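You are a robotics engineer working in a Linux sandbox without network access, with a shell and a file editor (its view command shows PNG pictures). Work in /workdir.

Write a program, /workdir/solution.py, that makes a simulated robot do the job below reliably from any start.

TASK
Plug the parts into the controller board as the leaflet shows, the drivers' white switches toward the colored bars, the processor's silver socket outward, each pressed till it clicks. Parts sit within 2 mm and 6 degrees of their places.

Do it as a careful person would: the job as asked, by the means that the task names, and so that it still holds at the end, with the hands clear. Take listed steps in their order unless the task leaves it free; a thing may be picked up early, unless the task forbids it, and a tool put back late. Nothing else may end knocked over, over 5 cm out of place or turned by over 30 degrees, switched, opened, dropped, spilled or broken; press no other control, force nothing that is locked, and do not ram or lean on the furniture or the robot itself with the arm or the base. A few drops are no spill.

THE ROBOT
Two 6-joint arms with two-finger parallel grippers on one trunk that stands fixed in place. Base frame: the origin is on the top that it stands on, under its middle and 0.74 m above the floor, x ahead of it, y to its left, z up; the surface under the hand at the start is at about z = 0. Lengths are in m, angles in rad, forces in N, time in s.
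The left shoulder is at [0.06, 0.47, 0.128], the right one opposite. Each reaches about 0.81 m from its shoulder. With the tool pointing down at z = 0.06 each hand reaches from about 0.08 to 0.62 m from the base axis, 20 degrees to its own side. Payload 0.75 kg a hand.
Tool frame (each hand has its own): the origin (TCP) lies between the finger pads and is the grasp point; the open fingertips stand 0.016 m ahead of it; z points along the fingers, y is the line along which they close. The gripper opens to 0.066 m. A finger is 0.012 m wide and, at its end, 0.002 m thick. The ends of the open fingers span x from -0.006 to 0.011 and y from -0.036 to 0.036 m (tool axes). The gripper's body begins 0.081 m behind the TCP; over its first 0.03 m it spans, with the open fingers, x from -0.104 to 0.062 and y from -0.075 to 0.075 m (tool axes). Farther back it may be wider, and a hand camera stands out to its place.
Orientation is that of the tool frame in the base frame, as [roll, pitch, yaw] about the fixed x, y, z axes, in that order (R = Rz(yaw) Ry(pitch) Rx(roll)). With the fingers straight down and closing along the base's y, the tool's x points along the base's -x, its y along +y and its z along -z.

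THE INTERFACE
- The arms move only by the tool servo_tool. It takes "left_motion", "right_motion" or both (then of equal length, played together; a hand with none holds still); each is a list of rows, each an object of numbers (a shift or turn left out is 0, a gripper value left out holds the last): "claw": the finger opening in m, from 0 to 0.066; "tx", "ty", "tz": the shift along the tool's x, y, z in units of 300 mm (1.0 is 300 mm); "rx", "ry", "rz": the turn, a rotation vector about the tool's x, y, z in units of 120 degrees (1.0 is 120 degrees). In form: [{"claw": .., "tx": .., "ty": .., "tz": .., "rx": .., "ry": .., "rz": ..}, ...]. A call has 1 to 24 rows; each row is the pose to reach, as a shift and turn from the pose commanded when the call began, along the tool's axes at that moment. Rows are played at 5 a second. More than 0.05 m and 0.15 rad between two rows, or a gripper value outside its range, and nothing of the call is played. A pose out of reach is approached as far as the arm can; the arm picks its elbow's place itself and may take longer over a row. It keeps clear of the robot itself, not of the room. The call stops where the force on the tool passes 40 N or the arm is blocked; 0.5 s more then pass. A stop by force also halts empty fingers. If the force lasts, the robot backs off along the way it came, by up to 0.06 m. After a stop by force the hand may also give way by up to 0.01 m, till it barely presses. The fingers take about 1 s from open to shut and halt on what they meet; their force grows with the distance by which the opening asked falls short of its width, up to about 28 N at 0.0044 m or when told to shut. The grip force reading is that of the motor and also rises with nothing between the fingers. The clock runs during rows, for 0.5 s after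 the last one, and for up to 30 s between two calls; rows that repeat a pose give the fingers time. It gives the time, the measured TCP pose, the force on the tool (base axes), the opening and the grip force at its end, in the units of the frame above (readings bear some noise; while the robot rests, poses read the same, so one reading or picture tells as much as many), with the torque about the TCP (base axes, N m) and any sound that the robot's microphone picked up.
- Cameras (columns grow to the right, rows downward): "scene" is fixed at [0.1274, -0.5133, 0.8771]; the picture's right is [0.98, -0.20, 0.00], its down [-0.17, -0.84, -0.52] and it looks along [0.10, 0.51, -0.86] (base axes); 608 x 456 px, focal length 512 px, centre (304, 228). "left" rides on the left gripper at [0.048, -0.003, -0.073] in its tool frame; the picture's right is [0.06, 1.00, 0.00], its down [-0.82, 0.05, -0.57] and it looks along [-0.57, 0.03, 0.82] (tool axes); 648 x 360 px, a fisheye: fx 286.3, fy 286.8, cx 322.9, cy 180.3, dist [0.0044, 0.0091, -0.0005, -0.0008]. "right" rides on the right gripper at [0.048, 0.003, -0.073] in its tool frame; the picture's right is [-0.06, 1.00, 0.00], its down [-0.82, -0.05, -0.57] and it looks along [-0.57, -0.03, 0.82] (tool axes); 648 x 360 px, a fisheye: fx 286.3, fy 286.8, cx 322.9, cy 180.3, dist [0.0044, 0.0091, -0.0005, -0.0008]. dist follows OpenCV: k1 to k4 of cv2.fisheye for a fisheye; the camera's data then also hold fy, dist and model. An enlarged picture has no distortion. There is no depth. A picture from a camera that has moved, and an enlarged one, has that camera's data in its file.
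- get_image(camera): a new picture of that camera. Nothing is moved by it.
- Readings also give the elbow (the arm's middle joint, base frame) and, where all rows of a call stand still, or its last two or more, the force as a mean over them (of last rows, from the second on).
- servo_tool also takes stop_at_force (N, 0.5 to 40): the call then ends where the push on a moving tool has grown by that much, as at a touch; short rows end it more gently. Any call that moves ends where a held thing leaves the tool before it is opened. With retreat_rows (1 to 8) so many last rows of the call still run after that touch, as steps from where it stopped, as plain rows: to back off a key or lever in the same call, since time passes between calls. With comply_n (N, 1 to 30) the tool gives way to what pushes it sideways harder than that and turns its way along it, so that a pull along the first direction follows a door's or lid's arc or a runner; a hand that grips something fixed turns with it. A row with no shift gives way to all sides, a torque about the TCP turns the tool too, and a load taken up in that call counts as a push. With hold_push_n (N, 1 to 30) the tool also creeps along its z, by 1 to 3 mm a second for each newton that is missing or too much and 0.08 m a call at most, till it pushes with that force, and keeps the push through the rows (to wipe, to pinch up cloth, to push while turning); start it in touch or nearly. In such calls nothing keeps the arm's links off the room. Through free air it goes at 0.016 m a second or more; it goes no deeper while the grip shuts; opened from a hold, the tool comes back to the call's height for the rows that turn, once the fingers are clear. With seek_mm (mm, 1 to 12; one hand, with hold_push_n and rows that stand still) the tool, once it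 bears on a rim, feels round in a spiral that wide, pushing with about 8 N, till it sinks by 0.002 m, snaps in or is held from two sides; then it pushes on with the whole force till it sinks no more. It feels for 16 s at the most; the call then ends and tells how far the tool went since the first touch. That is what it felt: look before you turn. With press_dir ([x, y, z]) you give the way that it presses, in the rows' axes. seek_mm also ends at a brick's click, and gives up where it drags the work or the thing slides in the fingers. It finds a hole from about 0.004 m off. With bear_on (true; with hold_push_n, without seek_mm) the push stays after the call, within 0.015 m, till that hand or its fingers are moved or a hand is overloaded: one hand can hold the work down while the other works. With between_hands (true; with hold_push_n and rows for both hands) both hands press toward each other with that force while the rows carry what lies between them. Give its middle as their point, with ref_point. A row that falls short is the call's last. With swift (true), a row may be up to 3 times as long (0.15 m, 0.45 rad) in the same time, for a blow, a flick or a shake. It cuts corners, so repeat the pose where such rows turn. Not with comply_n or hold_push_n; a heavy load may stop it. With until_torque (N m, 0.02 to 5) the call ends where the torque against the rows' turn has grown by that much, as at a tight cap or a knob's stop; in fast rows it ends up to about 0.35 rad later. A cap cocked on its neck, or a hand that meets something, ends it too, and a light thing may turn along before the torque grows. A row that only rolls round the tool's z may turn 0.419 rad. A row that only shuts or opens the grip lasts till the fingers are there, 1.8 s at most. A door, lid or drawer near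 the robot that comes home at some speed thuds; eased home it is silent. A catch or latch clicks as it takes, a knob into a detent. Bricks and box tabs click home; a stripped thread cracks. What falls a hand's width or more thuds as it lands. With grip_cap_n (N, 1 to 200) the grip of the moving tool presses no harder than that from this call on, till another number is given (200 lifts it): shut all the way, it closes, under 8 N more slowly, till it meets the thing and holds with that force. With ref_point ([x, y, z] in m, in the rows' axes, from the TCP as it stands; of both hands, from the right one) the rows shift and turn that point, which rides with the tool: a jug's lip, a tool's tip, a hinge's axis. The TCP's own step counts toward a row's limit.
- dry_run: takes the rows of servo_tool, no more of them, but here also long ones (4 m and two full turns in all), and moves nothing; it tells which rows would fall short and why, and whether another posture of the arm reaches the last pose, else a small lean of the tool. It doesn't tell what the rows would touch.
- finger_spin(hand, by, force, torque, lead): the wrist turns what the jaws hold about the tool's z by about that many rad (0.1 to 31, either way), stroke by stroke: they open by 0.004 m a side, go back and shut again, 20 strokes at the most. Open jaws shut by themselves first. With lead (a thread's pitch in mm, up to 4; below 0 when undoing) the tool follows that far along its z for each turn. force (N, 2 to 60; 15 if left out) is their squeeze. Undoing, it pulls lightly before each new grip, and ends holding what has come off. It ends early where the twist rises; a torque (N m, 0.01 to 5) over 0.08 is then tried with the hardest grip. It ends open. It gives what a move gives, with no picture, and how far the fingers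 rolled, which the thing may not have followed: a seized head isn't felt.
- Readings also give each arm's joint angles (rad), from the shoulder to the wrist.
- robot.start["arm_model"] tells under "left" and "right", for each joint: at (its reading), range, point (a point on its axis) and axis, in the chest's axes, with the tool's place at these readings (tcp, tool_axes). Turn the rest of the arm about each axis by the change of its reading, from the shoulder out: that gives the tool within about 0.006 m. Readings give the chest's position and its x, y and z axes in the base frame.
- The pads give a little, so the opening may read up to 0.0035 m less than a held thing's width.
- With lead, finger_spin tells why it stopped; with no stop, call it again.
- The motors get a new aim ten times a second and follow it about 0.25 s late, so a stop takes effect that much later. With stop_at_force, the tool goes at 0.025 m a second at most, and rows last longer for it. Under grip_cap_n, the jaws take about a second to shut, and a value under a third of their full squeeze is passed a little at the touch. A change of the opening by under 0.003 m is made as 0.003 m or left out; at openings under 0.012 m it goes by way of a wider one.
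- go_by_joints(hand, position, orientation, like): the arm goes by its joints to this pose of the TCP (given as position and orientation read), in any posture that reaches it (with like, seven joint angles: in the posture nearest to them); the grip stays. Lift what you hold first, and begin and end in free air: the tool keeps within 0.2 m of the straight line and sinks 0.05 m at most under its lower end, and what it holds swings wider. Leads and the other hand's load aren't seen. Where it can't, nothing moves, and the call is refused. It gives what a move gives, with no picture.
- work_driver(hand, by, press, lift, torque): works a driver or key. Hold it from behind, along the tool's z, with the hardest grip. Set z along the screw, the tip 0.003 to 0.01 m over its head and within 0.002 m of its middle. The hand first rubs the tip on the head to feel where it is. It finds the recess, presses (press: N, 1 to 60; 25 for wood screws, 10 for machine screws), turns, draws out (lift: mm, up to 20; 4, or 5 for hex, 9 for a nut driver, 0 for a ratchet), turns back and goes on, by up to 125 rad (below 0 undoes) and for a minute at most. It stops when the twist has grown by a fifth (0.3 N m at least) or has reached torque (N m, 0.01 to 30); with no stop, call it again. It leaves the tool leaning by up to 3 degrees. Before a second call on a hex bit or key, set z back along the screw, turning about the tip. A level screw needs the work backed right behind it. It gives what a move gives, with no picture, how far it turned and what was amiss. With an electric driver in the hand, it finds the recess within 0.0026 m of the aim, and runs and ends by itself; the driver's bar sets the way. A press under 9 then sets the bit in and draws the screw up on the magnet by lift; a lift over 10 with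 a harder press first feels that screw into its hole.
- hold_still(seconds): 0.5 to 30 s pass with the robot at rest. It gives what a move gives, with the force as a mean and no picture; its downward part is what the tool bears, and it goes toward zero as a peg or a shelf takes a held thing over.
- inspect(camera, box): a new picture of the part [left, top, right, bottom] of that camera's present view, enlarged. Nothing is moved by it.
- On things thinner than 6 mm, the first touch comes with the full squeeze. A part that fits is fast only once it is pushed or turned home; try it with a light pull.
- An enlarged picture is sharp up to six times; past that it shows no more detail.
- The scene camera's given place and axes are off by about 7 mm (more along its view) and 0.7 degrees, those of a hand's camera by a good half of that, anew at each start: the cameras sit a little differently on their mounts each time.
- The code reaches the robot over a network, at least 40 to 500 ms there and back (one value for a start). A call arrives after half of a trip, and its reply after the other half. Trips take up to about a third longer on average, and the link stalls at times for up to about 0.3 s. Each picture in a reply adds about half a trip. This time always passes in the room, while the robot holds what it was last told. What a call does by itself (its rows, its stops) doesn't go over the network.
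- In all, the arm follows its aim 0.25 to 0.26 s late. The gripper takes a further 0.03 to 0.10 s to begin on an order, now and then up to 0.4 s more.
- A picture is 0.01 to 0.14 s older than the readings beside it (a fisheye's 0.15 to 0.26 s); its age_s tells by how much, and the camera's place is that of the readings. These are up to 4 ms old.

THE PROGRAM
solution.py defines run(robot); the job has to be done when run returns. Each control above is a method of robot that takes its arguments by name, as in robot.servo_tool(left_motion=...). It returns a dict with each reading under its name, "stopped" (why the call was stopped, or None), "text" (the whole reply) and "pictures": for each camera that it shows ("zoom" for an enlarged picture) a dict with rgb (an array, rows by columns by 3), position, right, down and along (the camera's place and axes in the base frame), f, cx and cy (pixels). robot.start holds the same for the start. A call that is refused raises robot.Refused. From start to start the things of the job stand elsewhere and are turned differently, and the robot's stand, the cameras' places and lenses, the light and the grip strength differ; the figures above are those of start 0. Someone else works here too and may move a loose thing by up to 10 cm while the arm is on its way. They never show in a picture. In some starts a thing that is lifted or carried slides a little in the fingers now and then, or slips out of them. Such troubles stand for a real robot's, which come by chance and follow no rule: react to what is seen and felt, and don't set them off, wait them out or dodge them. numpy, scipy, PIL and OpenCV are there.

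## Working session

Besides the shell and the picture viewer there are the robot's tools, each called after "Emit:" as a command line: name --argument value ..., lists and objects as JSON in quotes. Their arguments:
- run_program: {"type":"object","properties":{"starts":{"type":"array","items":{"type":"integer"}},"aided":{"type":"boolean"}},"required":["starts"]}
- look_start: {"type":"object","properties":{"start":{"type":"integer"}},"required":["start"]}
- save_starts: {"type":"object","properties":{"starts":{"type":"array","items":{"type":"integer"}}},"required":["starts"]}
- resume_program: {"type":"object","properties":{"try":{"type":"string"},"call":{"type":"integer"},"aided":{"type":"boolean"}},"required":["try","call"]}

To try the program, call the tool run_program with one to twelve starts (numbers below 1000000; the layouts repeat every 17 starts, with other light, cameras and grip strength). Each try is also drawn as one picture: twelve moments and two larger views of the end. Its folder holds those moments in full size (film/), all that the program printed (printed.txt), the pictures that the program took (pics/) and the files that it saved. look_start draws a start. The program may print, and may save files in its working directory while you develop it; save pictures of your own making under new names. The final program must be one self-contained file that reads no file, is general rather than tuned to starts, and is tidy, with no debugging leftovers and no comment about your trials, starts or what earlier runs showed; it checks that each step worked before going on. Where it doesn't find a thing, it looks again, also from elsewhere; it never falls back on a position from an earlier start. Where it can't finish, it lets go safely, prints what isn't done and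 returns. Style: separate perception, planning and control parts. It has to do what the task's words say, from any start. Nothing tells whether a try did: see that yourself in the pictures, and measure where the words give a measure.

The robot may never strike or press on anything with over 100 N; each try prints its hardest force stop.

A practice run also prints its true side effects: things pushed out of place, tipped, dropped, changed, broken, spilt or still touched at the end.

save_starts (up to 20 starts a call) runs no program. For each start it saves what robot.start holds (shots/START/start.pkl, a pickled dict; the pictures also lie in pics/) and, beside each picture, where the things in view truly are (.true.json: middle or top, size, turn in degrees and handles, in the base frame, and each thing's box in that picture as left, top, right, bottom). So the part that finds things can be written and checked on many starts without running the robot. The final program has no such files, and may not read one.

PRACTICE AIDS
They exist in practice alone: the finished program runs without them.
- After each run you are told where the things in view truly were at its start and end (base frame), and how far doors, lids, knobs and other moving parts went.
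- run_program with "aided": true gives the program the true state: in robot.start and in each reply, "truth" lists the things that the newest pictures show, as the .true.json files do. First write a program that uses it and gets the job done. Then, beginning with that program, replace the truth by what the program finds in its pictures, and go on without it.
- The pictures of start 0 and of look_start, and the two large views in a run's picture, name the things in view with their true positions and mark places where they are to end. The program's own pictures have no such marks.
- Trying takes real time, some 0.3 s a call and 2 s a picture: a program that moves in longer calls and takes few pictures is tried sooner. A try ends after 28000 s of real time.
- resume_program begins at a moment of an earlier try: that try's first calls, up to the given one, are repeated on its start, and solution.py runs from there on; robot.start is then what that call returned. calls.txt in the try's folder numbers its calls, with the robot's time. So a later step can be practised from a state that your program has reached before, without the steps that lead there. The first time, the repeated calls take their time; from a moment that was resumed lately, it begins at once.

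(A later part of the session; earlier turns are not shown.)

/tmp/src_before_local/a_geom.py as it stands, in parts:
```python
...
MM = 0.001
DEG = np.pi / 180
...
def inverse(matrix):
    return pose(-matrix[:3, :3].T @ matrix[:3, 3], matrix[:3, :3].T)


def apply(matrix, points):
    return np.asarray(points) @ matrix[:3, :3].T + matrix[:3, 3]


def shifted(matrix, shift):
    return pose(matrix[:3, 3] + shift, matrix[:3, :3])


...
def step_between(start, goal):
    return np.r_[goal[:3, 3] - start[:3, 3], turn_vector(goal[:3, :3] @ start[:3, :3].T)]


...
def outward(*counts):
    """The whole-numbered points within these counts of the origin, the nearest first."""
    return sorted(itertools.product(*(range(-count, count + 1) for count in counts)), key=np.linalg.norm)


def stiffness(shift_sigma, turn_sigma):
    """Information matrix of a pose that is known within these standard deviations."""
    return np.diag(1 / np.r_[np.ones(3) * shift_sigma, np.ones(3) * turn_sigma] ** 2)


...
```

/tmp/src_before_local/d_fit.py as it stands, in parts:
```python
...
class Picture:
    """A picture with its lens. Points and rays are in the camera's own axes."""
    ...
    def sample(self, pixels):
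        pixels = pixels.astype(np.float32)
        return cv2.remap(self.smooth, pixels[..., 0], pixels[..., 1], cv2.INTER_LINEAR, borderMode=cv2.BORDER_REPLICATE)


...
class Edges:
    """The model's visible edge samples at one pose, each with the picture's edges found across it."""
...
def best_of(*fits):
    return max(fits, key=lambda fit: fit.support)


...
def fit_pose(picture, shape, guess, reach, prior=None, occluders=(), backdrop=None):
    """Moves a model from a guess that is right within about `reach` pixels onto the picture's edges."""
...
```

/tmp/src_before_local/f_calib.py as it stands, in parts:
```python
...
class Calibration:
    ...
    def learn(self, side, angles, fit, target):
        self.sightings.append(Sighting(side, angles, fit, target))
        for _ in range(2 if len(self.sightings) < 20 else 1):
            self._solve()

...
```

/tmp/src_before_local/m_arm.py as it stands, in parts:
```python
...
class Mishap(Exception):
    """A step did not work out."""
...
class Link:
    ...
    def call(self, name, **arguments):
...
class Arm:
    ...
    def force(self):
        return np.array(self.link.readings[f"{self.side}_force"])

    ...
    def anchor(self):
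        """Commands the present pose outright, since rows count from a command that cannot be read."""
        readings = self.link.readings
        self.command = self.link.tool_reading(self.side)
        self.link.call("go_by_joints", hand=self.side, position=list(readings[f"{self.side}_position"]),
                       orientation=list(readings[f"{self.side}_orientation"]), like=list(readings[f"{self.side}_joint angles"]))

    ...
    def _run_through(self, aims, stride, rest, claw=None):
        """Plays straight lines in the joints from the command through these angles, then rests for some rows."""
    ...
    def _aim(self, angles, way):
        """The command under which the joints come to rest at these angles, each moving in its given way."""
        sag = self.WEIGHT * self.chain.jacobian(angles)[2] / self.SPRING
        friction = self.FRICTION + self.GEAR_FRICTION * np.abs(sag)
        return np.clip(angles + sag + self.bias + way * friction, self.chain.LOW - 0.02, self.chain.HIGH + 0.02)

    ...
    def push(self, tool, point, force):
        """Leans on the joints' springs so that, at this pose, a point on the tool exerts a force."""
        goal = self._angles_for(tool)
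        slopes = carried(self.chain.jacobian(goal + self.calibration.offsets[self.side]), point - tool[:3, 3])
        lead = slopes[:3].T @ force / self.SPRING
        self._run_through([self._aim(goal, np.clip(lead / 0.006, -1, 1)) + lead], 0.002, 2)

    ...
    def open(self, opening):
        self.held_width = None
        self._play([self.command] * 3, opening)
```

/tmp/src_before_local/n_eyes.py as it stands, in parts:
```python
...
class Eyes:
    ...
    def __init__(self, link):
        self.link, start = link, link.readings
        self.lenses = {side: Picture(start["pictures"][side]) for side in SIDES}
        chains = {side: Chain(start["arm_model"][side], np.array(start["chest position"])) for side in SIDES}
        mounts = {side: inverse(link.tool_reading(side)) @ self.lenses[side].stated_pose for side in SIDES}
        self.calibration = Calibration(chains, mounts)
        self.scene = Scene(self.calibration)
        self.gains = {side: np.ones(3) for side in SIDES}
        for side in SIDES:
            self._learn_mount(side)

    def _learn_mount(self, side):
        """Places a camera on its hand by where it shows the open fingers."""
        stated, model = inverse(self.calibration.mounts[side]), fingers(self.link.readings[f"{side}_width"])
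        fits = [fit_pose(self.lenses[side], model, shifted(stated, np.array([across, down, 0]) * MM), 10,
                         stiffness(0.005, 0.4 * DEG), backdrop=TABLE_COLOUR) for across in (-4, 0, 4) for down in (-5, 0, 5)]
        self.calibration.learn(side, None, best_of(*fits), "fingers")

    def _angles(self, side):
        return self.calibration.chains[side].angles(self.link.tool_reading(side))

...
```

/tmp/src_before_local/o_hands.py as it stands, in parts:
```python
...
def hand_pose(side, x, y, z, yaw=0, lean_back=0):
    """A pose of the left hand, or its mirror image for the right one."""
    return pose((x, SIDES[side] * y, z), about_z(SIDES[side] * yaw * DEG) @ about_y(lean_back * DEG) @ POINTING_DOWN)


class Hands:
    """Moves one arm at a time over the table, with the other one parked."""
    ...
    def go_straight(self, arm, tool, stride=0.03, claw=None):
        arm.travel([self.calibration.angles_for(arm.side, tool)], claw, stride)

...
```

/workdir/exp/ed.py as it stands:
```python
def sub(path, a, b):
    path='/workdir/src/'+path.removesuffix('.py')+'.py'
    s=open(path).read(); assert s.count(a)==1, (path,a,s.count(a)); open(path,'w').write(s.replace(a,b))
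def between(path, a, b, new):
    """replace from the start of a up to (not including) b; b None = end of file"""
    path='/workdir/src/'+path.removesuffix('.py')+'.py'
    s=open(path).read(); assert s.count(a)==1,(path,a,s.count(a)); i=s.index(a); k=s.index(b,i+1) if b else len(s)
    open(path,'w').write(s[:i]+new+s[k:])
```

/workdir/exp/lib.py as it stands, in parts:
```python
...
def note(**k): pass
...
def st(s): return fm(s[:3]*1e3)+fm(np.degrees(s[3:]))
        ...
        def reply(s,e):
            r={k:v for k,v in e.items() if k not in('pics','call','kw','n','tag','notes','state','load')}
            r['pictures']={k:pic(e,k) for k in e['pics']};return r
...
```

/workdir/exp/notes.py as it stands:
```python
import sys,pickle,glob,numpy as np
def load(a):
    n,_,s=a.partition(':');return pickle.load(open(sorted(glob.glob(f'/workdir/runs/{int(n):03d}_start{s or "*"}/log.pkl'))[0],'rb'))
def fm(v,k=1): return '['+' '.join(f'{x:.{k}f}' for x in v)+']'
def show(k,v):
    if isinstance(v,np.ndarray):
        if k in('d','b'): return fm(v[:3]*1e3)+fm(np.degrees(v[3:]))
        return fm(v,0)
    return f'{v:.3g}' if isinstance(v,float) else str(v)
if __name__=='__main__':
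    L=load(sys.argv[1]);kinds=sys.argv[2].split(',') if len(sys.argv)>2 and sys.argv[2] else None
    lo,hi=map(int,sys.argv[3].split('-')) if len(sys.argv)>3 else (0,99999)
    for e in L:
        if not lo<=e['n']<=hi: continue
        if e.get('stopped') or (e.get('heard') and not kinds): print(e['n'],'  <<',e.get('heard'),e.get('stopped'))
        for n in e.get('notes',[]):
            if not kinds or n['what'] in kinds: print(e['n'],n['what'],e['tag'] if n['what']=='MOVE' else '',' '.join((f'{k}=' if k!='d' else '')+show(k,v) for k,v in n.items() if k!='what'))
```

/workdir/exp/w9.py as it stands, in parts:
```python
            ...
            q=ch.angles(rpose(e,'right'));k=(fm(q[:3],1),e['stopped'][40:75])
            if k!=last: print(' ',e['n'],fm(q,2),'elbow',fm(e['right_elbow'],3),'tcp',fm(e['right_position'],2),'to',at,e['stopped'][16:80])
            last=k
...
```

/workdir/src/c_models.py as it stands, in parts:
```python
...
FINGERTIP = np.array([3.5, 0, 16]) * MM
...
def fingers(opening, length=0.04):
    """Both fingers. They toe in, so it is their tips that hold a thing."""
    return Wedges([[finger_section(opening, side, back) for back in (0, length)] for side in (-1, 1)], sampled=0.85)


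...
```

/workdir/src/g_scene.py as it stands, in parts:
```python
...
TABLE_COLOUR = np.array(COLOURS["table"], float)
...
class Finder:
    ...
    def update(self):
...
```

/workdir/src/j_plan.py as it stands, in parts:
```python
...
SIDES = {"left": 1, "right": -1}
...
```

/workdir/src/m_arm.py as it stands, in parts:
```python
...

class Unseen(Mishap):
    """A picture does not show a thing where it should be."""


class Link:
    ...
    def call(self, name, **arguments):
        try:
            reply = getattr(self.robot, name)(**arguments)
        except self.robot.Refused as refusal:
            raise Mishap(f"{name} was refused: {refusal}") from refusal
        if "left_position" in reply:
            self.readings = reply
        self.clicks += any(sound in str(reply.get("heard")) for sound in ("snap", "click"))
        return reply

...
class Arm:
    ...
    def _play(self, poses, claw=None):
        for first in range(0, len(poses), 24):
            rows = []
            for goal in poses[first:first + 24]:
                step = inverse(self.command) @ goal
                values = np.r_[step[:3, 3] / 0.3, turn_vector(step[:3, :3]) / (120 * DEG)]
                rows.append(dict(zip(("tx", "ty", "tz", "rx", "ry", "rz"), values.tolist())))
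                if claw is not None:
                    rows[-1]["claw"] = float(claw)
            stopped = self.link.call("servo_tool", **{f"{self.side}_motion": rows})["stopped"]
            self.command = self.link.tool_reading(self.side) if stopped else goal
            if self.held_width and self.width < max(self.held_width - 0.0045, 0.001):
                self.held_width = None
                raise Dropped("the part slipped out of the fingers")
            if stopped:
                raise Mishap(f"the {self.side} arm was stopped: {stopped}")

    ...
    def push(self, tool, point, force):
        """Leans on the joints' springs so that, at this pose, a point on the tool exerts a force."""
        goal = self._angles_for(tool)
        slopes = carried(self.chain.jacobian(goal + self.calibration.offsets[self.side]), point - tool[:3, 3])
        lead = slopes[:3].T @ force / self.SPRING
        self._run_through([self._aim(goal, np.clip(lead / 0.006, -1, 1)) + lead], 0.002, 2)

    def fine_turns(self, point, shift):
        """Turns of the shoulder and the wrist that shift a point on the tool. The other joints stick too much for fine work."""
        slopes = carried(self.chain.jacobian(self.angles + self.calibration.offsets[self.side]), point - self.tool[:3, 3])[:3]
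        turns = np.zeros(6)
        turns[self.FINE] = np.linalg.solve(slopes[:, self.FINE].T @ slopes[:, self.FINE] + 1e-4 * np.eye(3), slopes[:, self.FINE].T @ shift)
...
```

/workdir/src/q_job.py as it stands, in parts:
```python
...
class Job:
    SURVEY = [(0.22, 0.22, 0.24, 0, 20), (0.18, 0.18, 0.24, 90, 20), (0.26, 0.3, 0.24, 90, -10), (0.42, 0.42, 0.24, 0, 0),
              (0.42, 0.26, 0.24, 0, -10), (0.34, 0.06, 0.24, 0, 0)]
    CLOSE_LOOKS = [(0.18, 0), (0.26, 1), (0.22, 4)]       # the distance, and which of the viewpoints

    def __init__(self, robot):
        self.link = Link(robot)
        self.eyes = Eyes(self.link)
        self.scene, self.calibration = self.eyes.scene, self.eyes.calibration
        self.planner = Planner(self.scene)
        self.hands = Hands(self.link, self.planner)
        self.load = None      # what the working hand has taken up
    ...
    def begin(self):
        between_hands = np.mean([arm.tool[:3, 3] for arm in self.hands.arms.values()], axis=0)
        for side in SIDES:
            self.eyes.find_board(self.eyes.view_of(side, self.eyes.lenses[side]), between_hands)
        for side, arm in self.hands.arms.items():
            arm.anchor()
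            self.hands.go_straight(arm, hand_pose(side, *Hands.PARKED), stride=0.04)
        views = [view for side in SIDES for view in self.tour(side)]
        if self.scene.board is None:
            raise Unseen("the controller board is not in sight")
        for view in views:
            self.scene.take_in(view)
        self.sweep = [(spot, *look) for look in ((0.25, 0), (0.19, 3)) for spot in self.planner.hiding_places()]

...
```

```bash
cd /workdir/exp; cat > x4.py <<'E'
from lib import *
import pickle,time,sys
S=pickle.load(open('/workdir/tmp/fingerpics.pkl','rb'))
def contrast(P,model,placed):
    e=Edges(P,model,placed,3,(),TABLE_COLOUR)
    if not len(e.pixels): return 0
    sign=np.sign(e.expected.sum(1))[:,None]
    out,ins=(P.sample((e.pixels+k*sign*e.normals)[None])[0].mean(1) for k in(2.5,-2.5))
    return float(np.mean(np.clip((out-ins)/40,-1,1)))
R={}
for i,(k,(p,tool,w)) in enumerate(S.items()):
    if i%2!=int(sys.argv[1]): continue
    P=Picture(p);mount=inverse(tool)@P.stated_pose;stated,model=inverse(mount),fingers(w)
    t=time.time();out=[]
    for g in outward(1,1,1):
        f=fit_pose(P,model,shifted(stated,np.array(g)*(5,5,7)*MM),10,stiffness(0.005,0.4*DEG),backdrop=TABLE_COLOUR)
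        out.append((g,f.support,contrast(P,model,f.pose),step_between(stated,f.pose)))
    R[k]=out
pickle.dump(R,open(f'/workdir/tmp/fingerfits{sys.argv[1]}.pkl','wb'));print(time.time()-t)
E
(python x4.py 0 & python x4.py 1; wait); cat > x5.py <<'E'
from lib import *
import pickle
R={};[R.update(pickle.load(open(f'/workdir/tmp/fingerfits{i}.pkl','rb'))) for i in(0,1)]
rows=[]
for k,o in R.items():
    b=max(o,key=lambda r:r[2]);s=max(o,key=lambda r:r[1]);old=max([r for r in o if r[0][2]==0],key=lambda r:r[1])
    far=[r for r in o if np.linalg.norm(r[3][:3]-b[3][:3])>0.0015]
    n=len(o)-len(far)
    rows.append((b[2]-max([r[2] for r in far],default=0),k,b,s,old,n,max([r[1] for r in far],default=0)))
rows.sort(key=lambda r:r[0])
for m,k,b,s,old,n,fs in rows:
    ds,do=np.linalg.norm(s[3][:3]-b[3][:3])*1e3,np.linalg.norm(old[3][:3]-b[3][:3])*1e3
    if m<0.1 or ds>1 or do>1 or n<4: print(k,'margin %.2f con %.2f sup %.2f (other %.2f) hits %d'%(m,b[2],b[1],fs,n),st(b[3]),'by sup off %.1f, old off %.1f'%(ds,do))
D=np.array([r[2][3] for r in rows]);print(st(D.mean(0)),st(D.std(0)),st(np.abs(D).max(0)));print(np.percentile([r[2][2] for r in rows],[0,5,25,50]),np.percentile([r[2][1] for r in rows],[0,5,25,50]))
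E
python x5.py
```

```text
0.27864789962768555
0.2947723865509033
213l margin 0.00 con 0.65 sup 0.76 (other 0.70) hits 8 [2.7 -1.3 -1.6][-0.3 -0.3 0.2] by sup off 0.0, old off 0.0
430l margin 0.01 con 0.65 sup 0.76 (other 0.75) hits 5 [-0.2 -2.6 -1.6][-0.3 -0.0 -0.2] by sup off 0.0, old off 0.0
13l margin 0.01 con 0.65 sup 0.72 (other 0.71) hits 9 [1.8 3.8 -2.6][-0.4 -0.1 -0.3] by sup off 0.0, old off 0.0
10l margin 0.01 con 0.59 sup 0.56 (other 0.71) hits 3 [0.1 -6.9 8.5][-0.4 0.1 0.1] by sup off 14.9, old off 14.9
438l margin 0.02 con 0.67 sup 0.74 (other 0.70) hits 5 [-0.5 -6.0 1.5][-0.1 -0.2 -0.2] by sup off 0.0, old off 0.0
312l margin 0.04 con 0.75 sup 0.86 (other 0.77) hits 9 [1.4 1.1 -4.0][-0.5 -0.1 -0.3] by sup off 0.0, old off 0.0
205l margin 0.04 con 0.66 sup 0.77 (other 0.74) hits 5 [2.2 -1.0 2.4][-0.4 -0.2 0.2] by sup off 0.0, old off 0.0
14r margin 0.04 con 0.64 sup 0.76 (other 0.64) hits 5 [-0.8 -3.2 -1.0][-0.6 -0.2 0.0] by sup off 0.0, old off 0.0
404l margin 0.05 con 0.68 sup 0.77 (other 0.73) hits 8 [-1.6 0.8 -1.8][-0.3 -0.1 -0.1] by sup off 0.0, old off 0.0
209l margin 0.05 con 0.80 sup 0.84 (other 0.80) hits 9 [0.2 0.4 2.4][-0.0 -0.2 0.1] by sup off 0.0, old off 0.0
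308l margin 0.05 con 0.77 sup 0.81 (other 0.77) hits 6 [5.0 -1.0 -4.4][-0.3 -0.0 -0.3] by sup off 0.1, old off 0.0
212l margin 0.06 con 0.65 sup 0.77 (other 0.68) hits 6 [-0.6 -2.0 -5.4][-0.5 0.1 -0.2] by sup off 0.0, old off 0.0
426l margin 0.06 con 0.76 sup 0.87 (other 0.82) hits 9 [0.0 2.0 0.9][-0.4 -0.1 0.5] by sup off 0.0, old off 0.0
434l margin 0.06 con 0.80 sup 0.87 (other 0.78) hits 10 [2.9 1.6 -2.4][-0.0 -0.1 0.2] by sup off 0.0, old off 0.0
12l margin 0.06 con 0.69 sup 0.75 (other 0.71) hits 7 [2.8 1.9 2.6][0.1 -0.0 0.3] by sup off 0.0, old off 0.0
210l margin 0.07 con 0.91 sup 0.95 (other 0.87) hits 10 [1.5 -0.8 -4.5][-0.5 -0.1 -0.1] by sup off 0.0, old off 0.0
407l margin 0.07 con 0.84 sup 0.86 (other 0.80) hits 5 [5.2 -2.4 1.7][-0.3 -0.1 0.3] by sup off 0.1, old off 0.0
1l margin 0.07 con 0.88 sup 0.88 (other 0.84) hits 9 [-0.2 1.7 -1.4][-0.4 -0.1 0.3] by sup off 0.0, old off 0.0
418l margin 0.08 con 0.80 sup 0.90 (other 0.82) hits 7 [-1.7 -0.3 -3.8][-0.3 -0.1 0.1] by sup off 0.0, old off 0.0
311l margin 0.08 con 0.76 sup 0.79 (other 0.78) hits 3 [2.5 0.2 12.2][-0.2 -0.1 0.0] by sup off 0.0, old off 10.3
424l margin 0.08 con 0.82 sup 0.85 (other 0.79) hits 10 [-0.5 -1.2 3.8][-0.3 -0.1 -0.0] by sup off 0.0, old off 0.0
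317l margin 0.08 con 0.77 sup 0.77 (other 0.75) hits 7 [1.7 2.6 1.8][-0.5 -0.2 -0.3] by sup off 0.0, old off 0.0
214l margin 0.08 con 0.67 sup 0.73 (other 0.71) hits 7 [2.8 -2.4 -1.6][-0.1 -0.1 0.2] by sup off 0.0, old off 0.0
420l margin 0.08 con 0.70 sup 0.76 (other 0.70) hits 7 [3.7 -0.3 2.2][-0.2 -0.1 -0.2] by sup off 0.0, old off 0.0
11l margin 0.08 con 0.72 sup 0.78 (other 0.66) hits 4 [4.2 -2.9 -7.9][-0.4 0.0 -0.1] by sup off 0.0, old off 0.0
318l margin 0.08 con 0.71 sup 0.78 (other 0.73) hits 7 [-0.7 3.4 0.9][-0.5 -0.2 0.1] by sup off 0.0, old off 0.0
421l margin 0.08 con 0.74 sup 0.80 (other 0.76) hits 7 [-0.8 -1.8 2.7][-0.0 -0.2 -0.1] by sup off 0.0, old off 0.0
0l margin 0.08 con 0.66 sup 0.75 (other 0.70) hits 7 [0.2 -1.4 -2.2][-0.4 -0.1 0.1] by sup off 0.0, old off 0.1
401l margin 0.08 con 0.75 sup 0.79 (other 0.73) hits 2 [-0.2 -3.0 -10.3][-0.6 -0.2 0.1] by sup off 0.0, old off 6.1
408r margin 0.08 con 0.71 sup 0.59 (other 0.64) hits 9 [2.2 1.4 -3.9][-0.3 -0.4 0.4] by sup off 1.3, old off 1.3
0r margin 0.08 con 0.68 sup 0.77 (other 0.71) hits 6 [-1.0 1.0 0.3][-0.6 0.1 -0.2] by sup off 0.0, old off 0.0
216l margin 0.09 con 0.80 sup 0.82 (other 0.76) hits 8 [-0.7 -0.2 -2.4][-0.1 -0.1 -0.0] by sup off 0.0, old off 0.0
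307l margin 0.09 con 0.71 sup 0.78 (other 0.73) hits 6 [0.5 0.9 1.0][-0.3 -0.1 -0.2] by sup off 0.0, old off 0.0
425l margin 0.09 con 0.66 sup 0.74 (other 0.68) hits 7 [-2.3 0.6 1.6][-0.4 -0.1 0.1] by sup off 0.0, old off 0.0
9l margin 0.09 con 0.70 sup 0.75 (other 0.73) hits 8 [3.0 -2.4 -4.3][-0.4 -0.2 0.1] by sup off 0.0, old off 0.0
408l margin 0.09 con 0.80 sup 0.86 (other 0.75) hits 8 [-1.5 2.1 0.2][-0.3 -0.0 0.1] by sup off 0.1, old off 0.0
437l margin 0.09 con 0.80 sup 0.82 (other 0.74) hits 10 [2.7 2.9 -7.2][-0.1 -0.4 -0.3] by sup off 0.0, old off 0.0
3r margin 0.09 con 0.72 sup 0.79 (other 0.71) hits 7 [2.1 0.3 2.6][-0.7 0.0 0.4] by sup off 0.1, old off 0.0
433l margin 0.09 con 0.68 sup 0.74 (other 0.64) hits 6 [4.2 2.0 3.5][-0.3 -0.1 0.2] by sup off 0.1, old off 0.0
5l margin 0.10 con 0.70 sup 0.79 (other 0.68) hits 7 [-2.5 2.5 2.2][-0.1 -0.0 -0.2] by sup off 0.0, old off 0.0
8l margin 0.10 con 0.76 sup 0.85 (other 0.76) hits 5 [0.3 3.2 6.5][-0.1 -0.0 -0.1] by sup off 0.0, old off 0.0
219l margin 0.10 con 0.90 sup 0.90 (other 0.85) hits 11 [1.4 0.1 -3.5][-0.2 -0.1 -0.2] by sup off 0.0, old off 0.0
9r margin 0.11 con 0.73 sup 0.59 (other 0.65) hits 4 [-2.0 -4.5 -8.1][-0.3 0.3 -0.0] by sup off 1.0, old off 1.0
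416r margin 0.13 con 0.79 sup 0.90 (other 0.63) hits 4 [-2.5 4.9 -10.9][-0.4 0.1 0.0] by sup off 0.0, old off 9.0
402l margin 0.14 con 0.96 sup 0.91 (other 0.84) hits 3 [-2.5 5.0 7.6][-0.2 -0.2 -0.1] by sup off 0.0, old off 0.0
409r margin 0.15 con 0.76 sup 0.84 (other 0.74) hits 3 [4.5 -7.1 -2.2][-0.2 0.3 -0.2] by sup off 0.0, old off 0.0
432l margin 0.30 con 0.98 sup 0.98 (other 0.69) hits 3 [0.9 -3.9 -8.8][-0.1 -0.2 -0.1] by sup off 0.0, old off 0.0
430r margin 0.30 con 0.89 sup 0.96 (other 0.65) hits 3 [6.9 5.4 -6.4][-0.3 0.2 0.3] by sup off 0.0, old off 0.0
[-0.0 0.1 -1.2][-0.3 -0.0 -0.0] [2.7 2.7 4.2][0.2 0.2 0.2] [7.0 7.1 12.2][0.8 0.4 0.7]
[0.5916 0.6646 0.7599 0.8456] [0.5561 0.7418 0.8303 0.8994]
```

```bash
cd /workdir/exp; cat ed.py; grep -n "class View" -A42 ../src/e_match.py ../src/g_scene.py | cut -d- -f3- | head -60; python notes.py 25:317 MOVE,pick,atgrip,held,look,dab,push,press,socket,touch,MISHAP 168-200 | cut -c1-170; cat ../src/p_plug.py
```

```text
def sub(path, a, b):
    path='/workdir/src/'+path.removesuffix('.py')+'.py'
    s=open(path).read(); assert s.count(a)==1, (path,a,s.count(a)); open(path,'w').write(s.replace(a,b))
def between(path, a, b, new):
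    """replace from the start of a up to (not including) b; b None = end of file"""
    path='/workdir/src/'+path.removesuffix('.py')+'.py'
    s=open(path).read(); assert s.count(a)==1,(path,a,s.count(a)); i=s.index(a); k=s.index(b,i+1) if b else len(s)
    open(path,'w').write(s[:i]+new+s[k:])
../src/g_scene.py:27:class View:
    """A hand camera's picture, with what it takes to place it in the room."""

    def __init__(self, calibration, side, angles, opening, picture, gain):
        self.calibration, self.side, self.angles, self.picture, self.gain = calibration, side, angles, picture, gain
        self.fingers = fingers(opening, 0.075)

    @property
    def camera(self):
        return self.calibration.camera(self.side, self.angles)

    def occluders(self, solids=()):
        """The fingers and these (shape, pose in the room) pairs, placed in the camera's axes."""
        to_camera = inverse(self.camera)
        return [(self.fingers, inverse(self.calibration.mounts[self.side]))] + [(s, to_camera @ p) for s, p in solids]

    def plan(self, middle, half_size, cell, solids=()):
        return PlanView(self.picture, self.camera, self.gain, middle, half_size, cell, self.occluders(solids))

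    def aim_point(self, level):
        """Where the middle of the picture meets a level plane."""
        camera = self.camera
        ray = camera[:3, :3] @ unit(self.picture.rays([self.picture.width / 2, self.picture.height / 2]))
        return camera[:3, 3] + ray * (level - camera[2, 3]) / min(ray[2], -0.5)

    def in_line(self, part, point):
        """The part's pose, slid level so that its middle shows where a point does."""
        sight = point - self.camera[:3, 3]
        return shifted(part.pose, point + sight * (part.middle[2] - point[2]) / sight[2] - part.middle)

    def pixels_for(self, length, point):
        return length * self.picture.focal[0] / np.linalg.norm(point - self.camera[:3, 3])

    def reach_for(self, length, point):
        """How far, in pixels, to seek edges that may be off by this length."""
        return np.clip(self.pixels_for(length, point), 6, 20)

    def shows_clearly(self, part, solids=()):
        corners = apply(inverse(self.camera) @ shifted(part.pose, PLATE_TOP * MM * Z), part.kind.shape.corners)
        inside = self.picture.shows(self.picture.project(corners), 6) & (corners[:, 2] > 0.02)
        return inside.all() and hidden_by(self.occluders(solids), corners) @ part.kind.shape.bulk < 0.2


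171 atgrip  [-0.1 -0.0 -0.2][0.2 0.2 0.1] bias=[-0 2 2 2 -7 -1] w=12.9
175 held  sup=0.849 [0.7 -1.0 0.2][2.1 0.1 0.8]
175 look  [-2.7 2.5 32.9][-1.0 1.5 0.1]
179 held  sup=0.832 [0.0 0.7 0.0][-1.5 0.1 -0.9]
179 look  [-1.7 2.3 4.3][2.3 0.3 0.4]
180 dab  [-0.2 0.2 -1.5][1.6 -0.1 0.4] f=[-8 -9 3]
181 push  n=8 [0.5 -0.6 -6.4][0.0 -0.5 0.2] f=[-0 0 4] click=False
182 push  n=14 [0.5 -0.7 -6.6][0.1 -0.1 0.0] f=[10 16 14] click=False
183 push  n=20 [0.5 -0.6 -6.6][0.2 -0.1 0.1] f=[4 8 16] click=False
184 push  n=26 [0.6 -0.6 -6.8][0.4 -0.2 0.2] f=[8 13 19] click=False
185   << snap stopped in row 6 (right hand): the force on the tool passed its limit at 40 N (the readings are from after the stop); the commanded pose is now the measured
185 MISHAP  text=the right arm was stopped: stopped in row 6 (right hand): the force on the tool passed its limit at 40 N (the readings are from after the stop); the comm
189 held  sup=0.806 [-0.0 0.3 -0.0][-0.7 0.1 -0.5]
196 MOVE MOTOR 2 kind=terminal block side=right at=[104 -156 11] w=13.9 tilt=20
199 pick  kind=terminal block sup=0.921 [-0.2 0.2 0.5][0.3 -0.1 0.2]


# ======================================================================================
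# Control: getting a part into its socket
# ======================================================================================

PUSHES = (8, 14, 20, 26, 32, 38)      # as asked of the joints' springs; their friction takes a third of it


def sideways(miss):
    return np.linalg.norm(miss[:2])


class Insertion:
    """Lands a held part's pins on the mouth of its socket, and pushes until it clicks."""

    OFFSETS = np.array([(0, 0), (0, 0), (0.6, 0.6), (-0.6, -0.6), (0.6, -0.6), (-0.6, 0.6)]) * MM

    def __init__(self, arm, eyes, load, seat):
        self.arm, self.eyes, self.load = arm, eyes, load
        self.mouth = shifted(seat, load.kind.stroke * Z)
        self.board, self.clicks = eyes.scene.board, arm.link.clicks

    @property
    def clicked(self):
        return self.arm.link.clicks > self.clicks

    @property
    def placed(self):
        """The part's pose on the board, if it lies in the fingers as it was last seen."""
        return inverse(self.board) @ self.arm.tool @ self.load.pose

    @property
    def miss(self):
        return step_between(self.mouth, self.placed)

    @property
    def has_entered(self):
        miss = self.miss
        return miss[2] < -1.2 * MM and sideways(miss) < 2 * MM and np.linalg.norm(miss[3:]) < 14 * DEG

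    def tool_at(self, height, offset=(0, 0)):
        return self.board @ shifted(self.mouth, np.r_[offset, height]) @ inverse(self.load.pose)

    def look(self):
        self.board = self.eyes.see_load(self.arm.side, self.load)
        note(what="look", d=self.miss)  # DEV

    def attempt(self, offset):
        """Tells whether the part has gone into its socket, home or not. If it has not, it is lifted off again."""
        for height in (8 * MM, 5 * MM, 4 * MM):
            self.arm.step(self.tool_at(height, offset))
            note(what="hover", d=self.miss)  # DEV
        self.look()
        if self._land(offset):
            self._push()
        self.arm.relax()
        if not self.clicked:
            self.look()
        if self.clicked or self.has_entered:
            return True
        lift = self.arm.fine_turns((self.board @ self.placed)[:3, 3], max(10 * MM - self.miss[2], 5 * MM) * Z)
        self.arm.travel([self.arm.angles + lift], stride=0.005)
        self.look()
        return False

    def _trust_touch(self, height):
        """The pins touched the mouth at this supposed height. A picture is least sure along its line of sight, so the error lies there."""
        arm = self.arm
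        sight = unit(self.load.pose[:3, 3] - arm.calibration.mounts[arm.side][:3, 3])
        self.load.pose = shifted(self.load.pose, sight * height / max(0.6, -arm.tool[2, :3] @ sight))
        note(what="touch", h=height * 1e3)  # DEV

    def _land(self, offset):
        """Dabs the pins on the socket, correcting the aim each time, until they come down at the right spot."""
        arm, axes = self.arm, self.board[:3, :3]
        spot = apply(self.board @ self.mouth, np.zeros(3)) + axes @ np.r_[offset, 0]
        landing = arm.angles + arm.fine_turns(spot, spot - (arm.tool @ self.load.pose)[:3, 3])
        for count in range(7):
            arm.dab(landing, spot, lift=5 * MM, depth=4 * MM)
            miss = self.miss[:3] - np.r_[offset, 0]
            note(what="dab", d=self.miss, f=arm.force)  # DEV
            if miss[2] > 1.8 * MM and count < 2:
                self._trust_touch(miss[2])
                landing = landing + arm.fine_turns(spot, miss[2] * Z)
                miss = self.miss[:3] - np.r_[offset, 0]
            elif sideways(miss) < (0.55 + 0.05 * count) * MM or miss[2] < -3 * MM and sideways(miss) < 1.2 * MM and self.load.kind is BLOCK:
                return True
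            landing = landing - max(0.4, 1 / (count + 1.4)) * arm.fine_turns(spot, axes @ (miss * (1, 1, 0)))
        return False

    def _push(self):
        """Pushes harder and harder. It ends at the click, or where the part sticks, strays or slides in the fingers."""
        start = miss = self.miss
        stroke = self.load.kind.stroke
        for force in PUSHES:
            tool = self.tool_at(miss[2] - 0.5 * MM, miss[:2])
            self.arm.push(tool, apply(tool, FINGERTIP), -force * Z)
            progress, miss = miss[2] - self.miss[2], self.miss
            note(what="push", n=force, d=miss, f=self.arm.force, click=self.clicked)  # DEV
            sticks = force > PUSHES[0] and progress < 0.4 * MM and miss[2] > 1.5 * MM - stroke
            strays = sideways(miss - start) > 1.8 * MM
            slides = miss[2] < -(stroke + 2.5 * MM if self.load.grip.central else stroke / 2)
            if sticks and not self.clicked and start[2] - miss[2] < 1.3 * MM and self.load.kind is not BLOCK:
                self._trust_touch(miss[2] + 0.5 * MM)
            if self.clicked or sticks or strays or slides or self.arm.force[2] > 30:
                return


def press_with_fingertips(arm, tool):
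    """Presses down on what lies under the fingertips at this pose. Tells whether it clicked."""
    clicks, spot = arm.link.clicks, apply(tool, FINGERTIP)
    for height in (10 * MM, 5 * MM, 3 * MM):
        arm.step(shifted(tool, height * Z))
    arm.step(shifted(tool, -MM * Z), in_touch=True)
    for force in PUSHES + (44,):
        arm.push(shifted(tool, (arm.tool[2, 3] - tool[2, 3]) * Z), spot, -force * Z)
        miss = step_between(tool, arm.tool)
        note(what="press", n=force, d=miss, f=arm.force, click=arm.link.clicks > clicks)  # DEV
        if arm.link.clicks > clicks or arm.force[2] > 30 or sideways(miss) > 4 * MM or miss[2] < -10 * MM:
            break
    arm.relax()
    return arm.link.clicks > clicks
```

```bash
cd /workdir/exp; python - <<'E'
from notes import *
L=load('25:317')
for e in L[183:189]: print(e['n'],e['call'],repr(e.get('heard')),e.get('right_force'),e.get('right_position'))
print(L[185]['text'][:900]); print(L[187]['text'][-300:])
E
cat > /tmp/x.py <<'E'
from ed import *
between('n_eyes',"        for side in SIDES:\n            self._learn_mount(side)","    def _angles(self","""
    def whole(self, side):
        return Picture(self.link.call("get_image", camera=side)["pictures"][side])

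    def learn_mount(self, side, pictures):
        \"\"\"Places a camera on its hand by where it shows the open fingers. The plainest backdrop gives the best fit.\"\"\"
        stated, model = inverse(self.calibration.mounts[side]), fingers(self.link.readings[f"{side}_width"])
        guesses = [shifted(stated, np.array(steps) * (3.5, 3.5, 5.5) * MM) for steps in outward(2, 2, 2)]
        fits = [fit_pose(picture, model, guess, 10, stiffness(0.005, 0.4 * DEG), backdrop=TABLE_COLOUR) for picture in pictures for guess in guesses]
        note(what="mount", sups=np.array([[100 * f.support for f in fits[k * 125:k * 125 + 125]] for k in range(len(pictures))]).max(1), d=step_between(stated, best_of(*fits).pose))  # DEV
        self.calibration.learn(side, None, best_of(*fits), "fingers")

""")
sub('q_job',"""            arm.anchor()
            self.hands.go_straight(arm, hand_pose(side, *Hands.PARKED), stride=0.04)
        views =""","""            arm.anchor()
            pictures = []
            for place in self.FINGER_LOOKS:
                self.hands.go_straight(arm, hand_pose(side, *place), stride=0.04)
                pictures.append(self.eyes.whole(side))
            self.eyes.learn_mount(side, pictures)
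        views =""")
sub('q_job',"""    CLOSE_LOOKS =""","""    FINGER_LOOKS = [(0.3, 0.3, 0.22), (0.26, 0.38, 0.22, 30), Hands.PARKED]
    CLOSE_LOOKS =""")
sub('m_arm',"""class Unseen(Mishap):""","""class Stopped(Mishap):
    \"\"\"The robot has stopped a move.\"\"\"


class Unseen(Mishap):""")
sub('m_arm',"""raise Mishap(f"the {self.side} arm was stopped""","""raise Stopped(f"the {self.side} arm was stopped""")
sub('m_arm',"""        self.clicks += any(sound in str(reply.get("heard")) for sound in ("snap", "click"))
""","""        heard = str(reply.get("heard"))
        self.clicks += ("snap" in heard or "click" in heard) - ("pop" in heard)      # a pop is a part coming out again
""")
sub('m_arm',"""a point on the tool exerts a force.\"\"\"""","""a point on the tool exerts a force. Tells whether more may be asked.\"\"\"""")
sub('m_arm',"""        self._run_through([self._aim(goal, np.clip(lead / 0.006, -1, 1)) + lead], 0.002, 2)
""","""        try:
            self._run_through([self._aim(goal, np.clip(lead / 0.006, -1, 1)) + lead], 0.002, 2)
        except Stopped:
            return False
        return self.force[2] < 30
""")
sub('p_plug',"            self.arm.push(tool, apply(tool, FINGERTIP), -force * Z)","            bearable = self.arm.push(tool, apply(tool, FINGERTIP), -force * Z)")
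sub('p_plug',"slides or self.arm.force[2] > 30:","slides or not bearable:")
sub('p_plug',"        arm.push(shifted(tool, (arm.tool[2, 3]","        bearable = arm.push(shifted(tool, (arm.tool[2, 3]")
sub('p_plug',"or arm.force[2] > 30 or","or not bearable or")
E
PYTHONPATH=.:$PYTHONPATH python /tmp/x.py; sed -n 8,32p ../src/n_eyes.py
```

```text
183 servo_tool None [3.8, 7.8, 16.0] [0.3926, 0.0626, 0.0408]
184 servo_tool None [7.7, 12.9, 19.1] [0.3926, 0.0626, 0.0407]
185 servo_tool 'snap' [-1.4, -1.5, 0.5] [0.393, 0.063, 0.0398]
186 go_by_joints None [-2.6, -2.8, 7.4] [0.393, 0.063, 0.0398]
187 servo_tool 'pop' [3.4, 7.5, -0.5] [0.1465, -0.1101, 0.0885]
188 servo_tool None [0.6, 0.3, 2.8] [0.1178, -0.155, 0.0462]
time_s: 408.7
left_position: [0.3561, 0.4191, 0.2235]
left_orientation: [3.126, 0.04, -3.103]
left_force: [0.9, -0.2, 0.4]
left_torque: [0.01, 0.0, -0.01]
left_width: 0.0218
left_finger_force: 0.0
left_joint angles: [0.187, -0.216, 0.0, 1.824, -0.024, 1.501, 0.227]
left_elbow: [0.0539, 0.4709, 0.4341]
right_position: [0.393, 0.063, 0.0398]
right_orientation: [3.105, -0.328, 1.637]
right_force: [-1.4, -1.5, 0.5]
right_torque: [-0.19, -0.01, -0.01]
right_width: 0.0129
right_finger_force: 33.5
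right_joint angles: [0.956, 0.92, 0.0, 0.763, 0.19, 1.183, 2.417]
right_elbow: [0.218, -0.2449, 0.2619]
right joints allow a turn about the tool's z of: [0.524, -5.411]
chest position: [0.0, 0.0002, 0.1279]
chest axes: [[1.0, 0.0, 0.0], [0.0, 1.0, 0.0], [0.0, 0.0, 1.0]]
heard: snap
stops so far: 1, the hardest at 40 N
stopped in row 6 (right hand): the force on the tool passed its limit at 40 N (the r
es: [1.22, 0.251, 0.0, 1.744, 0.22, 1.347, 0.845]
right_elbow: [0.106, -0.346, 0.4039]
right joints allow a turn about the tool's z of: [2.094, -3.84]
chest position: [0.0, 0.0002, 0.1279]
chest axes: [[1.0, 0.0, 0.0], [0.0, 1.0, 0.0], [0.0, 0.0, 1.0]]
heard: pop
stops so far: 1, the hardest at 40 N
    """Takes the hands' pictures and keeps the calibration and the scene up to date with them."""

    GOOD_BOARD_FIT, SURE_BOARD_FIT = 0.57, 0.7

    def __init__(self, link):
        self.link, start = link, link.readings
        self.lenses = {side: Picture(start["pictures"][side]) for side in SIDES}
        chains = {side: Chain(start["arm_model"][side], np.array(start["chest position"])) for side in SIDES}
        mounts = {side: inverse(link.tool_reading(side)) @ self.lenses[side].stated_pose for side in SIDES}
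        self.calibration = Calibration(chains, mounts)
        self.scene = Scene(self.calibration)
        self.gains = {side: np.ones(3) for side in SIDES}

    def whole(self, side):
        return Picture(self.link.call("get_image", camera=side)["pictures"][side])

    def learn_mount(self, side, pictures):
        """Places a camera on its hand by where it shows the open fingers. The plainest backdrop gives the best fit."""
        stated, model = inverse(self.calibration.mounts[side]), fingers(self.link.readings[f"{side}_width"])
        guesses = [shifted(stated, np.array(steps) * (3.5, 3.5, 5.5) * MM) for steps in outward(2, 2, 2)]
        fits = [fit_pose(picture, model, guess, 10, stiffness(0.005, 0.4 * DEG), backdrop=TABLE_COLOUR) for picture in pictures for guess in guesses]
        note(what="mount", sups=np.array([[100 * f.support for f in fits[k * 125:k * 125 + 125]] for k in range(len(pictures))]).max(1), d=step_between(stated, best_of(*fits).pose))  # DEV
        self.calibration.learn(side, None, best_of(*fits), "fingers")

    def _angles(self, side):
```

```bash
cd /workdir; cat src/j_plan.py
```

```text
# ======================================================================================
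# Planning: which part goes where, by which hand, and along which way
# ======================================================================================

CARRY_HEIGHT = 0.06
SIDES = {"left": 1, "right": -1}


@dataclass(eq=False)
class Move:
    cost: float
    part: Part
    side: str
    grip: Grip
    goal: np.ndarray          # where the part is to be, in the room
    slot: Slot = None         # None: it is brought onto the table, to be taken up from there in a better way


@dataclass(eq=False)
class Load:
    kind: Kind
    grip: Grip
    pose: np.ndarray          # the part's pose in the tool
    support: float = 0.72     # how well its last picture bore it out

    @property
    def present_grip(self):
        return replace(self.grip, tool=inverse(self.pose))


def cheapest(moves):
    return min(filter(None, moves), key=lambda move: move.cost, default=None)


def tilt_of(placed, upright=1):
    return np.arccos(np.clip(upright * placed[2, 2], -1, 1))


def tilt_cost(tool):
    return (tilt_of(tool, -1) / (20 * DEG)) ** 2


def seats(slot):
    return slot.kind.alike(slot.seat())


def nearest_seat(slot, placed):
    return min(seats(slot), key=lambda seat: gap(seat, placed)[1])


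class Planner:
    SET_DOWN_COST = 3.0

    def __init__(self, scene):
        self.scene, self.calibration = scene, scene.calibration

    def room(self, side, tool):
        """How far the arm is from its limits at a pose. It also has to stay off its own base, the post and the walls."""
        chain, (right, left) = self.calibration.chains[side], self.scene.ground.edges
        wrist, shoulder = (tool[:3, 3] - chain.hand * tool[:3, 2])[:2], chain.shoulder[:2]
        reach, angles = wrist - shoulder, self.calibration.angles_for(side, tool)
        nearest = shoulder + reach * np.clip(-shoulder @ reach / (reach @ reach), 0, 1)
        elbow = shoulder + chain.upper * np.cos(angles[1]) * unit(reach)
        if np.linalg.norm(reach) < 0.14 or np.linalg.norm(nearest) < 0.085 or not right + 0.055 < elbow[1] < left - 0.055:
            return -1.0
        return chain.room(angles)

    def strain(self, side, tool):
        """The cost of working at a pose, coming down on it from above."""
        room = min(self.room(side, tool), self.room(side, shifted(tool, 0.025 * Z)))
        return tilt_cost(tool) + 0.12 / (room + 0.05) if room > 0.06 else np.inf

    def holds(self, kind, placed, heights, among=None):
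        """The cost of each (side, grip) with which a hand can hold a part that is at this pose."""
        costs = {}
        for grip, sides in among.items() if among is not None else ((grip, SIDES) for grip in grips_for(kind)):
            tool = placed @ grip.tool
            if tilt_of(tool, -1) < 62 * DEG:
                strains = {(side, grip): self.strain(side, tool) for side in sides}
                opening = min(strains.values()) < np.inf and heights.opening_for(tool, grip.width)
                if opening:
                    extra = grip.cost / 2 + (grip.width + MARGINS[0] - opening) / (2 * MM)
                    costs.update((hold, cost + extra) for hold, cost in strains.items() if cost < np.inf)
        return costs

    def plugging_holds(self, kind, seat, heights):
        """As `holds`, but a camera that would see the board at a flat angle counts against a hold."""
        def slant(side, grip):
            sight = (seat @ grip.tool)[:3, :3] @ unit(FINGERTIP - self.calibration.mounts[side][:3, 3])
            return np.arccos(-sight[2])
        return {hold: cost + (slant(*hold) / (50 * DEG)) ** 4 for hold, cost in self.holds(kind, seat, heights).items()}

    def next_move(self, slots, shunned=()):
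        """The best first move toward filling one of these slots, or None. What has fallen on the board comes first."""
        parts = [part for part in self.scene.loose if any(slot.kind is part.kind for slot in slots)]
        fallen = [part for part in parts if self.scene.floor(part.middle[None])[0] > 2 * PLATE_TOP * MM]
        flat = [part for part in parts if part.kind in FUSES and abs(part.pose[2, 1]) > 0.85]
        return (self._best_move(fallen, slots, shunned) or self._best_move(parts, slots, shunned)
                or cheapest(map(self._by_dragging, flat)))

    def _best_move(self, parts, slots, shunned):
        slots, heights = [slot for slot in slots if any(slot.kind is part.kind for part in parts)], HeightMap(self.scene)
        sources = {part: {hold: cost + 3 * shunned.count((part.kind, *hold)) + 2 * (part.support == 0) for hold, cost
                          in self.holds(part.kind, part.pose, HeightMap(self.scene, part)).items()} for part in parts}
        goals = [(slot, self.scene.board @ seat, self.plugging_holds(slot.kind, self.scene.board @ seat, heights))
                 for slot in slots for seat in seats(slot)]
        best = cheapest(Move(source[hold] + cost, part, *hold, goal, slot) for part, source in sources.items()
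                        for slot, goal, ends in goals if slot.kind is part.kind for hold, cost in ends.items() if hold in source)
        for part in sorted(parts, key=lambda part: min(sources[part].values(), default=np.inf)):
            ends = {}
            for hold, cost in (entry for slot, _, costs in goals if slot.kind is part.kind for entry in costs.items()):
                ends[hold] = min(cost, ends.get(hold, np.inf))
            least = self.SET_DOWN_COST + min(sources[part].values(), default=np.inf) + min(ends.values(), default=np.inf)
            if least < (best.cost if best else np.inf):
                best = cheapest([best, self._by_way_of_table(part, sources[part], ends)])
                if best:
                    break
        return best

    def _by_way_of_table(self, part, starts, ends):
        """The best move that sets a part down so that it can then be plugged in, or at least lies more upright."""
        heights = HeightMap(self.scene, part)
        spots = self.free_spots(part, heights)
        for rests in ([part.kind.usual_rest], part.kind.rests):
            moves = [move for rest in rests for twin in (part.kind.alike(rest) if abs(rest[2, 2]) < 0.99 else [rest])
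                     for move in self._set_downs(part, twin, spots, heights, starts, ends)]
            if moves:
                return cheapest(moves)
        return None

    def _set_downs(self, part, rest, spots, heights, starts, ends):
        kind, first, second = part.kind, by_grip(starts, rest), by_grip(ends, rest)
        for spot, yaw in itertools.product(spots, range(0, 360, 30)):
            placed = pose(rotation=about_z(yaw * DEG)) @ rest
            placed = shifted(placed, (spot - apply(placed, kind.shape.middle)) * (1, 1, 0))
            there = self.holds(kind, placed, heights, first)
            if there:
                hold = min(there, key=lambda hold: starts[hold] + there[hold])
                onward = min((cost + ends[hold] for hold, cost in self.holds(kind, placed, heights, second).items()),
                             default=30 + 10 * gap_in_tilt(placed, kind.usual_rest))
                yield Move(self.SET_DOWN_COST + starts[hold] + there[hold] + onward, part, *hold, placed)

    def _by_dragging(self, part):
        """The best move that drags a flat fuse, with shut fingertips on its face, to where it can be gripped."""
        kind, heights, goals = part.kind, HeightMap(self.scene, part), []
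        for distance, angle in itertools.product((0.022, 0.032, 0.042), range(0, 360, 30)):
            goal = shifted(kind.laid_flat(part.pose), distance * about_z(angle * DEG) @ X)
            if heights.clearance(apply(goal, kind.shape.corners), heights.snug) > -0.5 * MM:
                goals.append((distance / 0.01 + min(self.holds(kind, goal, heights).values(), default=10), goal))
        moves = []
        for side, rotation in self.stances(part.middle, (-15, 0, 15, 30)):
            for touch in touches(part, rotation):
                start = self._touch_cost(side, part.pose @ touch.tool, heights) + touch.cost
                moves += [Move(start + cost, part, side, touch, goal) for cost, goal in goals if start < np.inf]
        return next((move for move in sorted(moves, key=lambda move: move.cost)
                     if self._touch_cost(move.side, dragged(move, part.pose), heights) < np.inf), None)

    def _touch_cost(self, side, tool, heights):
        return self.strain(side, tool) if heights.admits(tool, 0.0) else np.inf

    def way_to_table(self, side, load, placed):
        """The best move that sets down a part that a hand holds at this pose."""
        return self._by_way_of_table(Part(load.kind, placed), {(side, load.present_grip): 0}, {})

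    def can_plug(self, side, load, seat):
        """Whether a part can still be plugged in as it now lies in the fingers."""
        distance, angle = gap(inverse(load.grip.tool), load.pose)
        tool = seat @ inverse(load.pose)
        return distance < 2 * MM and angle < 4 * DEG or (
            self.room(side, tool) > 0.03 and HeightMap(self.scene).admits(shifted(tool, 1.5 * MM * Z), load.grip.width + 5 * MM))

    def pressing_pose(self, slot, rather):
        """The side, the pose and the opening for pressing straight down on the part that stands in a slot, or None."""
        placed, heights, options = self.scene.placed[slot], HeightMap(self.scene, slot), []
        for side, press in itertools.product(SIDES, presses_for(slot.kind)):
            tips = apply(placed @ press.tool, FINGERTIP + np.outer((-1, 1), press.width / 2 * Y))
            rotation = nearest_seat(slot, placed)[:3, :3] @ press.tool[:3, :3]
            tool = self.scene.board @ pose(np.r_[tips.mean(axis=0)[:2], tips[:, 2].max()] - rotation @ FINGERTIP, rotation)
            cost = self.strain(side, tool) + press.cost + (side != rather)
            if cost < np.inf and heights.admits(shifted(tool, -slot.kind.stroke / 2 * Z), press.width):
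                options.append((cost, side, tool, press.width))
        return min(options, key=lambda option: option[0])[1:] if options else None

    def free_spots(self, part, heights, count=5):
        """Bare spots with room around them, spread out, and within easy reach of both hands where that can be."""
        grid = self.scene.ground.grid
        free = cv2.distanceTransform(np.uint8(heights.heights[::2, ::2] == 0), cv2.DIST_L2, 3) * Ground.CELL
        reaches = [np.linalg.norm((grid - chain.shoulder)[..., :2], axis=-1) for chain in self.calibration.chains.values()]
        merit = np.minimum(free, 0.06) - np.maximum(*reaches)
        merit[(free < part.kind.shape.radius + 0.016) | (grid[..., 0] < 0.1) | ~self.scene.ground.bare] = -np.inf
        chosen = []
        while len(chosen) < count and merit.max() > -np.inf:
            chosen.append(grid.reshape(-1, 3)[merit.argmax()])
            merit[np.linalg.norm(grid - chosen[-1], axis=-1) < 0.04 * len(chosen)] = -np.inf
        return chosen

    def raised(self, side, tool, height):
        """The pose with the fingertips lifted to a height, and moved to or from the shoulder as far as the arm needs."""
        tool = shifted(tool, max(0, height - apply(tool, FINGERTIP)[2]) * Z)
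        inward = unit((self.calibration.chains[side].shoulder - tool[:3, 3]) * (1, 1, 0))
        options = (shifted(tool, inward * steps * 0.004) for steps, in outward(25))
        return next((option for option in options if self.room(side, option) > 0.05), tool)

    def route(self, side, start, goal, load):
        """Joint angles to pass through between two raised poses, with these points (tool's frame) kept in the clear."""
        chain, heights = self.calibration.chains[side], HeightMap(self.scene)
        points = np.vstack([HAND_BODY, load])
        end = self.calibration.angles_for(side, goal)

        def drawn_in(angles, radius, height):
            middle = chain.angles(pose(chain.shoulder * (1, 1, 0) + (radius, 0, height), POINTING_DOWN))
            return np.r_[angles[0], middle[1:5], angles[5]]

        def clearance(way):
            return min(heights.clearance(apply(self.calibration.tool(side, angles), points), heights.roomy)
                       for a, b in zip([start] + way, way) for angles in np.linspace(a, b, 24))

        ways = [[end]] + [[drawn_in(angles, radius, height) for angles in via] + [end]
                          for radius, height in ((0.46, 0.12), (0.36, 0.16), (0.3, 0.22))
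                          for via in ([(start + end) / 2], [start], [end], [start, end])]
        enough = min(0.004, clearance([start]), heights.clearance(apply(goal, points), heights.roomy)) - 0.001
        return next((way for way in ways if clearance(way) > enough), None) or max(ways, key=clearance)

    def hiding_places(self):
        """Spots all over the table, first those where bare table borders on what is unknown."""
        ground = self.scene.ground
        known = ground.bare | ~ground.is_off(self.scene.board)
        share = cv2.blur(np.float32(known), (30, 30))[::28, ::28].ravel()
        spots = ground.grid[::28, ::28].reshape(-1, 3)
        within = (spots[:, 0] > 0.05) & (spots[:, 0] < 0.7) & (np.abs(spots[:, 1]) < 0.6) & (share > 0.1)
        return list(spots[within][np.argsort(share[within])])

    def stances(self, point, leans):
        """Ways for either hand to stand over a point, its fingers leaning away from the shoulder by these degrees."""
        for (side, chain), lean, yaw in itertools.product(self.calibration.chains.items(), leans, range(0, 360, 45)):
            yield side, about_z(heading(point - chain.shoulder)) @ about_y(-lean * DEG) @ about_z(yaw * DEG) @ POINTING_DOWN

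    def viewpoints(self, point, distance):
        """Poses, each with its side, from which a hand's camera sees a point clear of the fingers. The easiest first."""
        heights, options = HeightMap(self.scene), []
        for side, rotation in self.stances(point, (0, 15, 30)):
            offset = self.calibration.mounts[side][:3, 3] + distance * unit(np.array([-0.2, 0, 1]))
            tool = pose(point - rotation @ offset, rotation)
            cost = self.strain(side, tool)
            if cost < np.inf and heights.admits(shifted(tool, -0.02 * Z), 0.066):
                options.append((cost, side, tool))
        return [(side, tool) for _, side, tool in sorted(options, key=lambda option: option[0])]


def dragged(move, placed):
    """Where the tool ends that drags a part from this pose."""
    return shifted(placed @ move.grip.tool, apply(move.goal, move.part.kind.shape.middle) - apply(placed, move.part.kind.shape.middle))


def by_grip(holds, rest):
    """The sides of the holds that best suit a part in this way of lying, listed under their grips."""
    costs = {hold: cost + tilt_cost(rest @ hold[1].tool) for hold, cost in holds.items()}
    sides = {}
    for side, grip in sorted(costs, key=costs.get)[:30]:
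        sides.setdefault(grip, []).append(side)
    return sides
```

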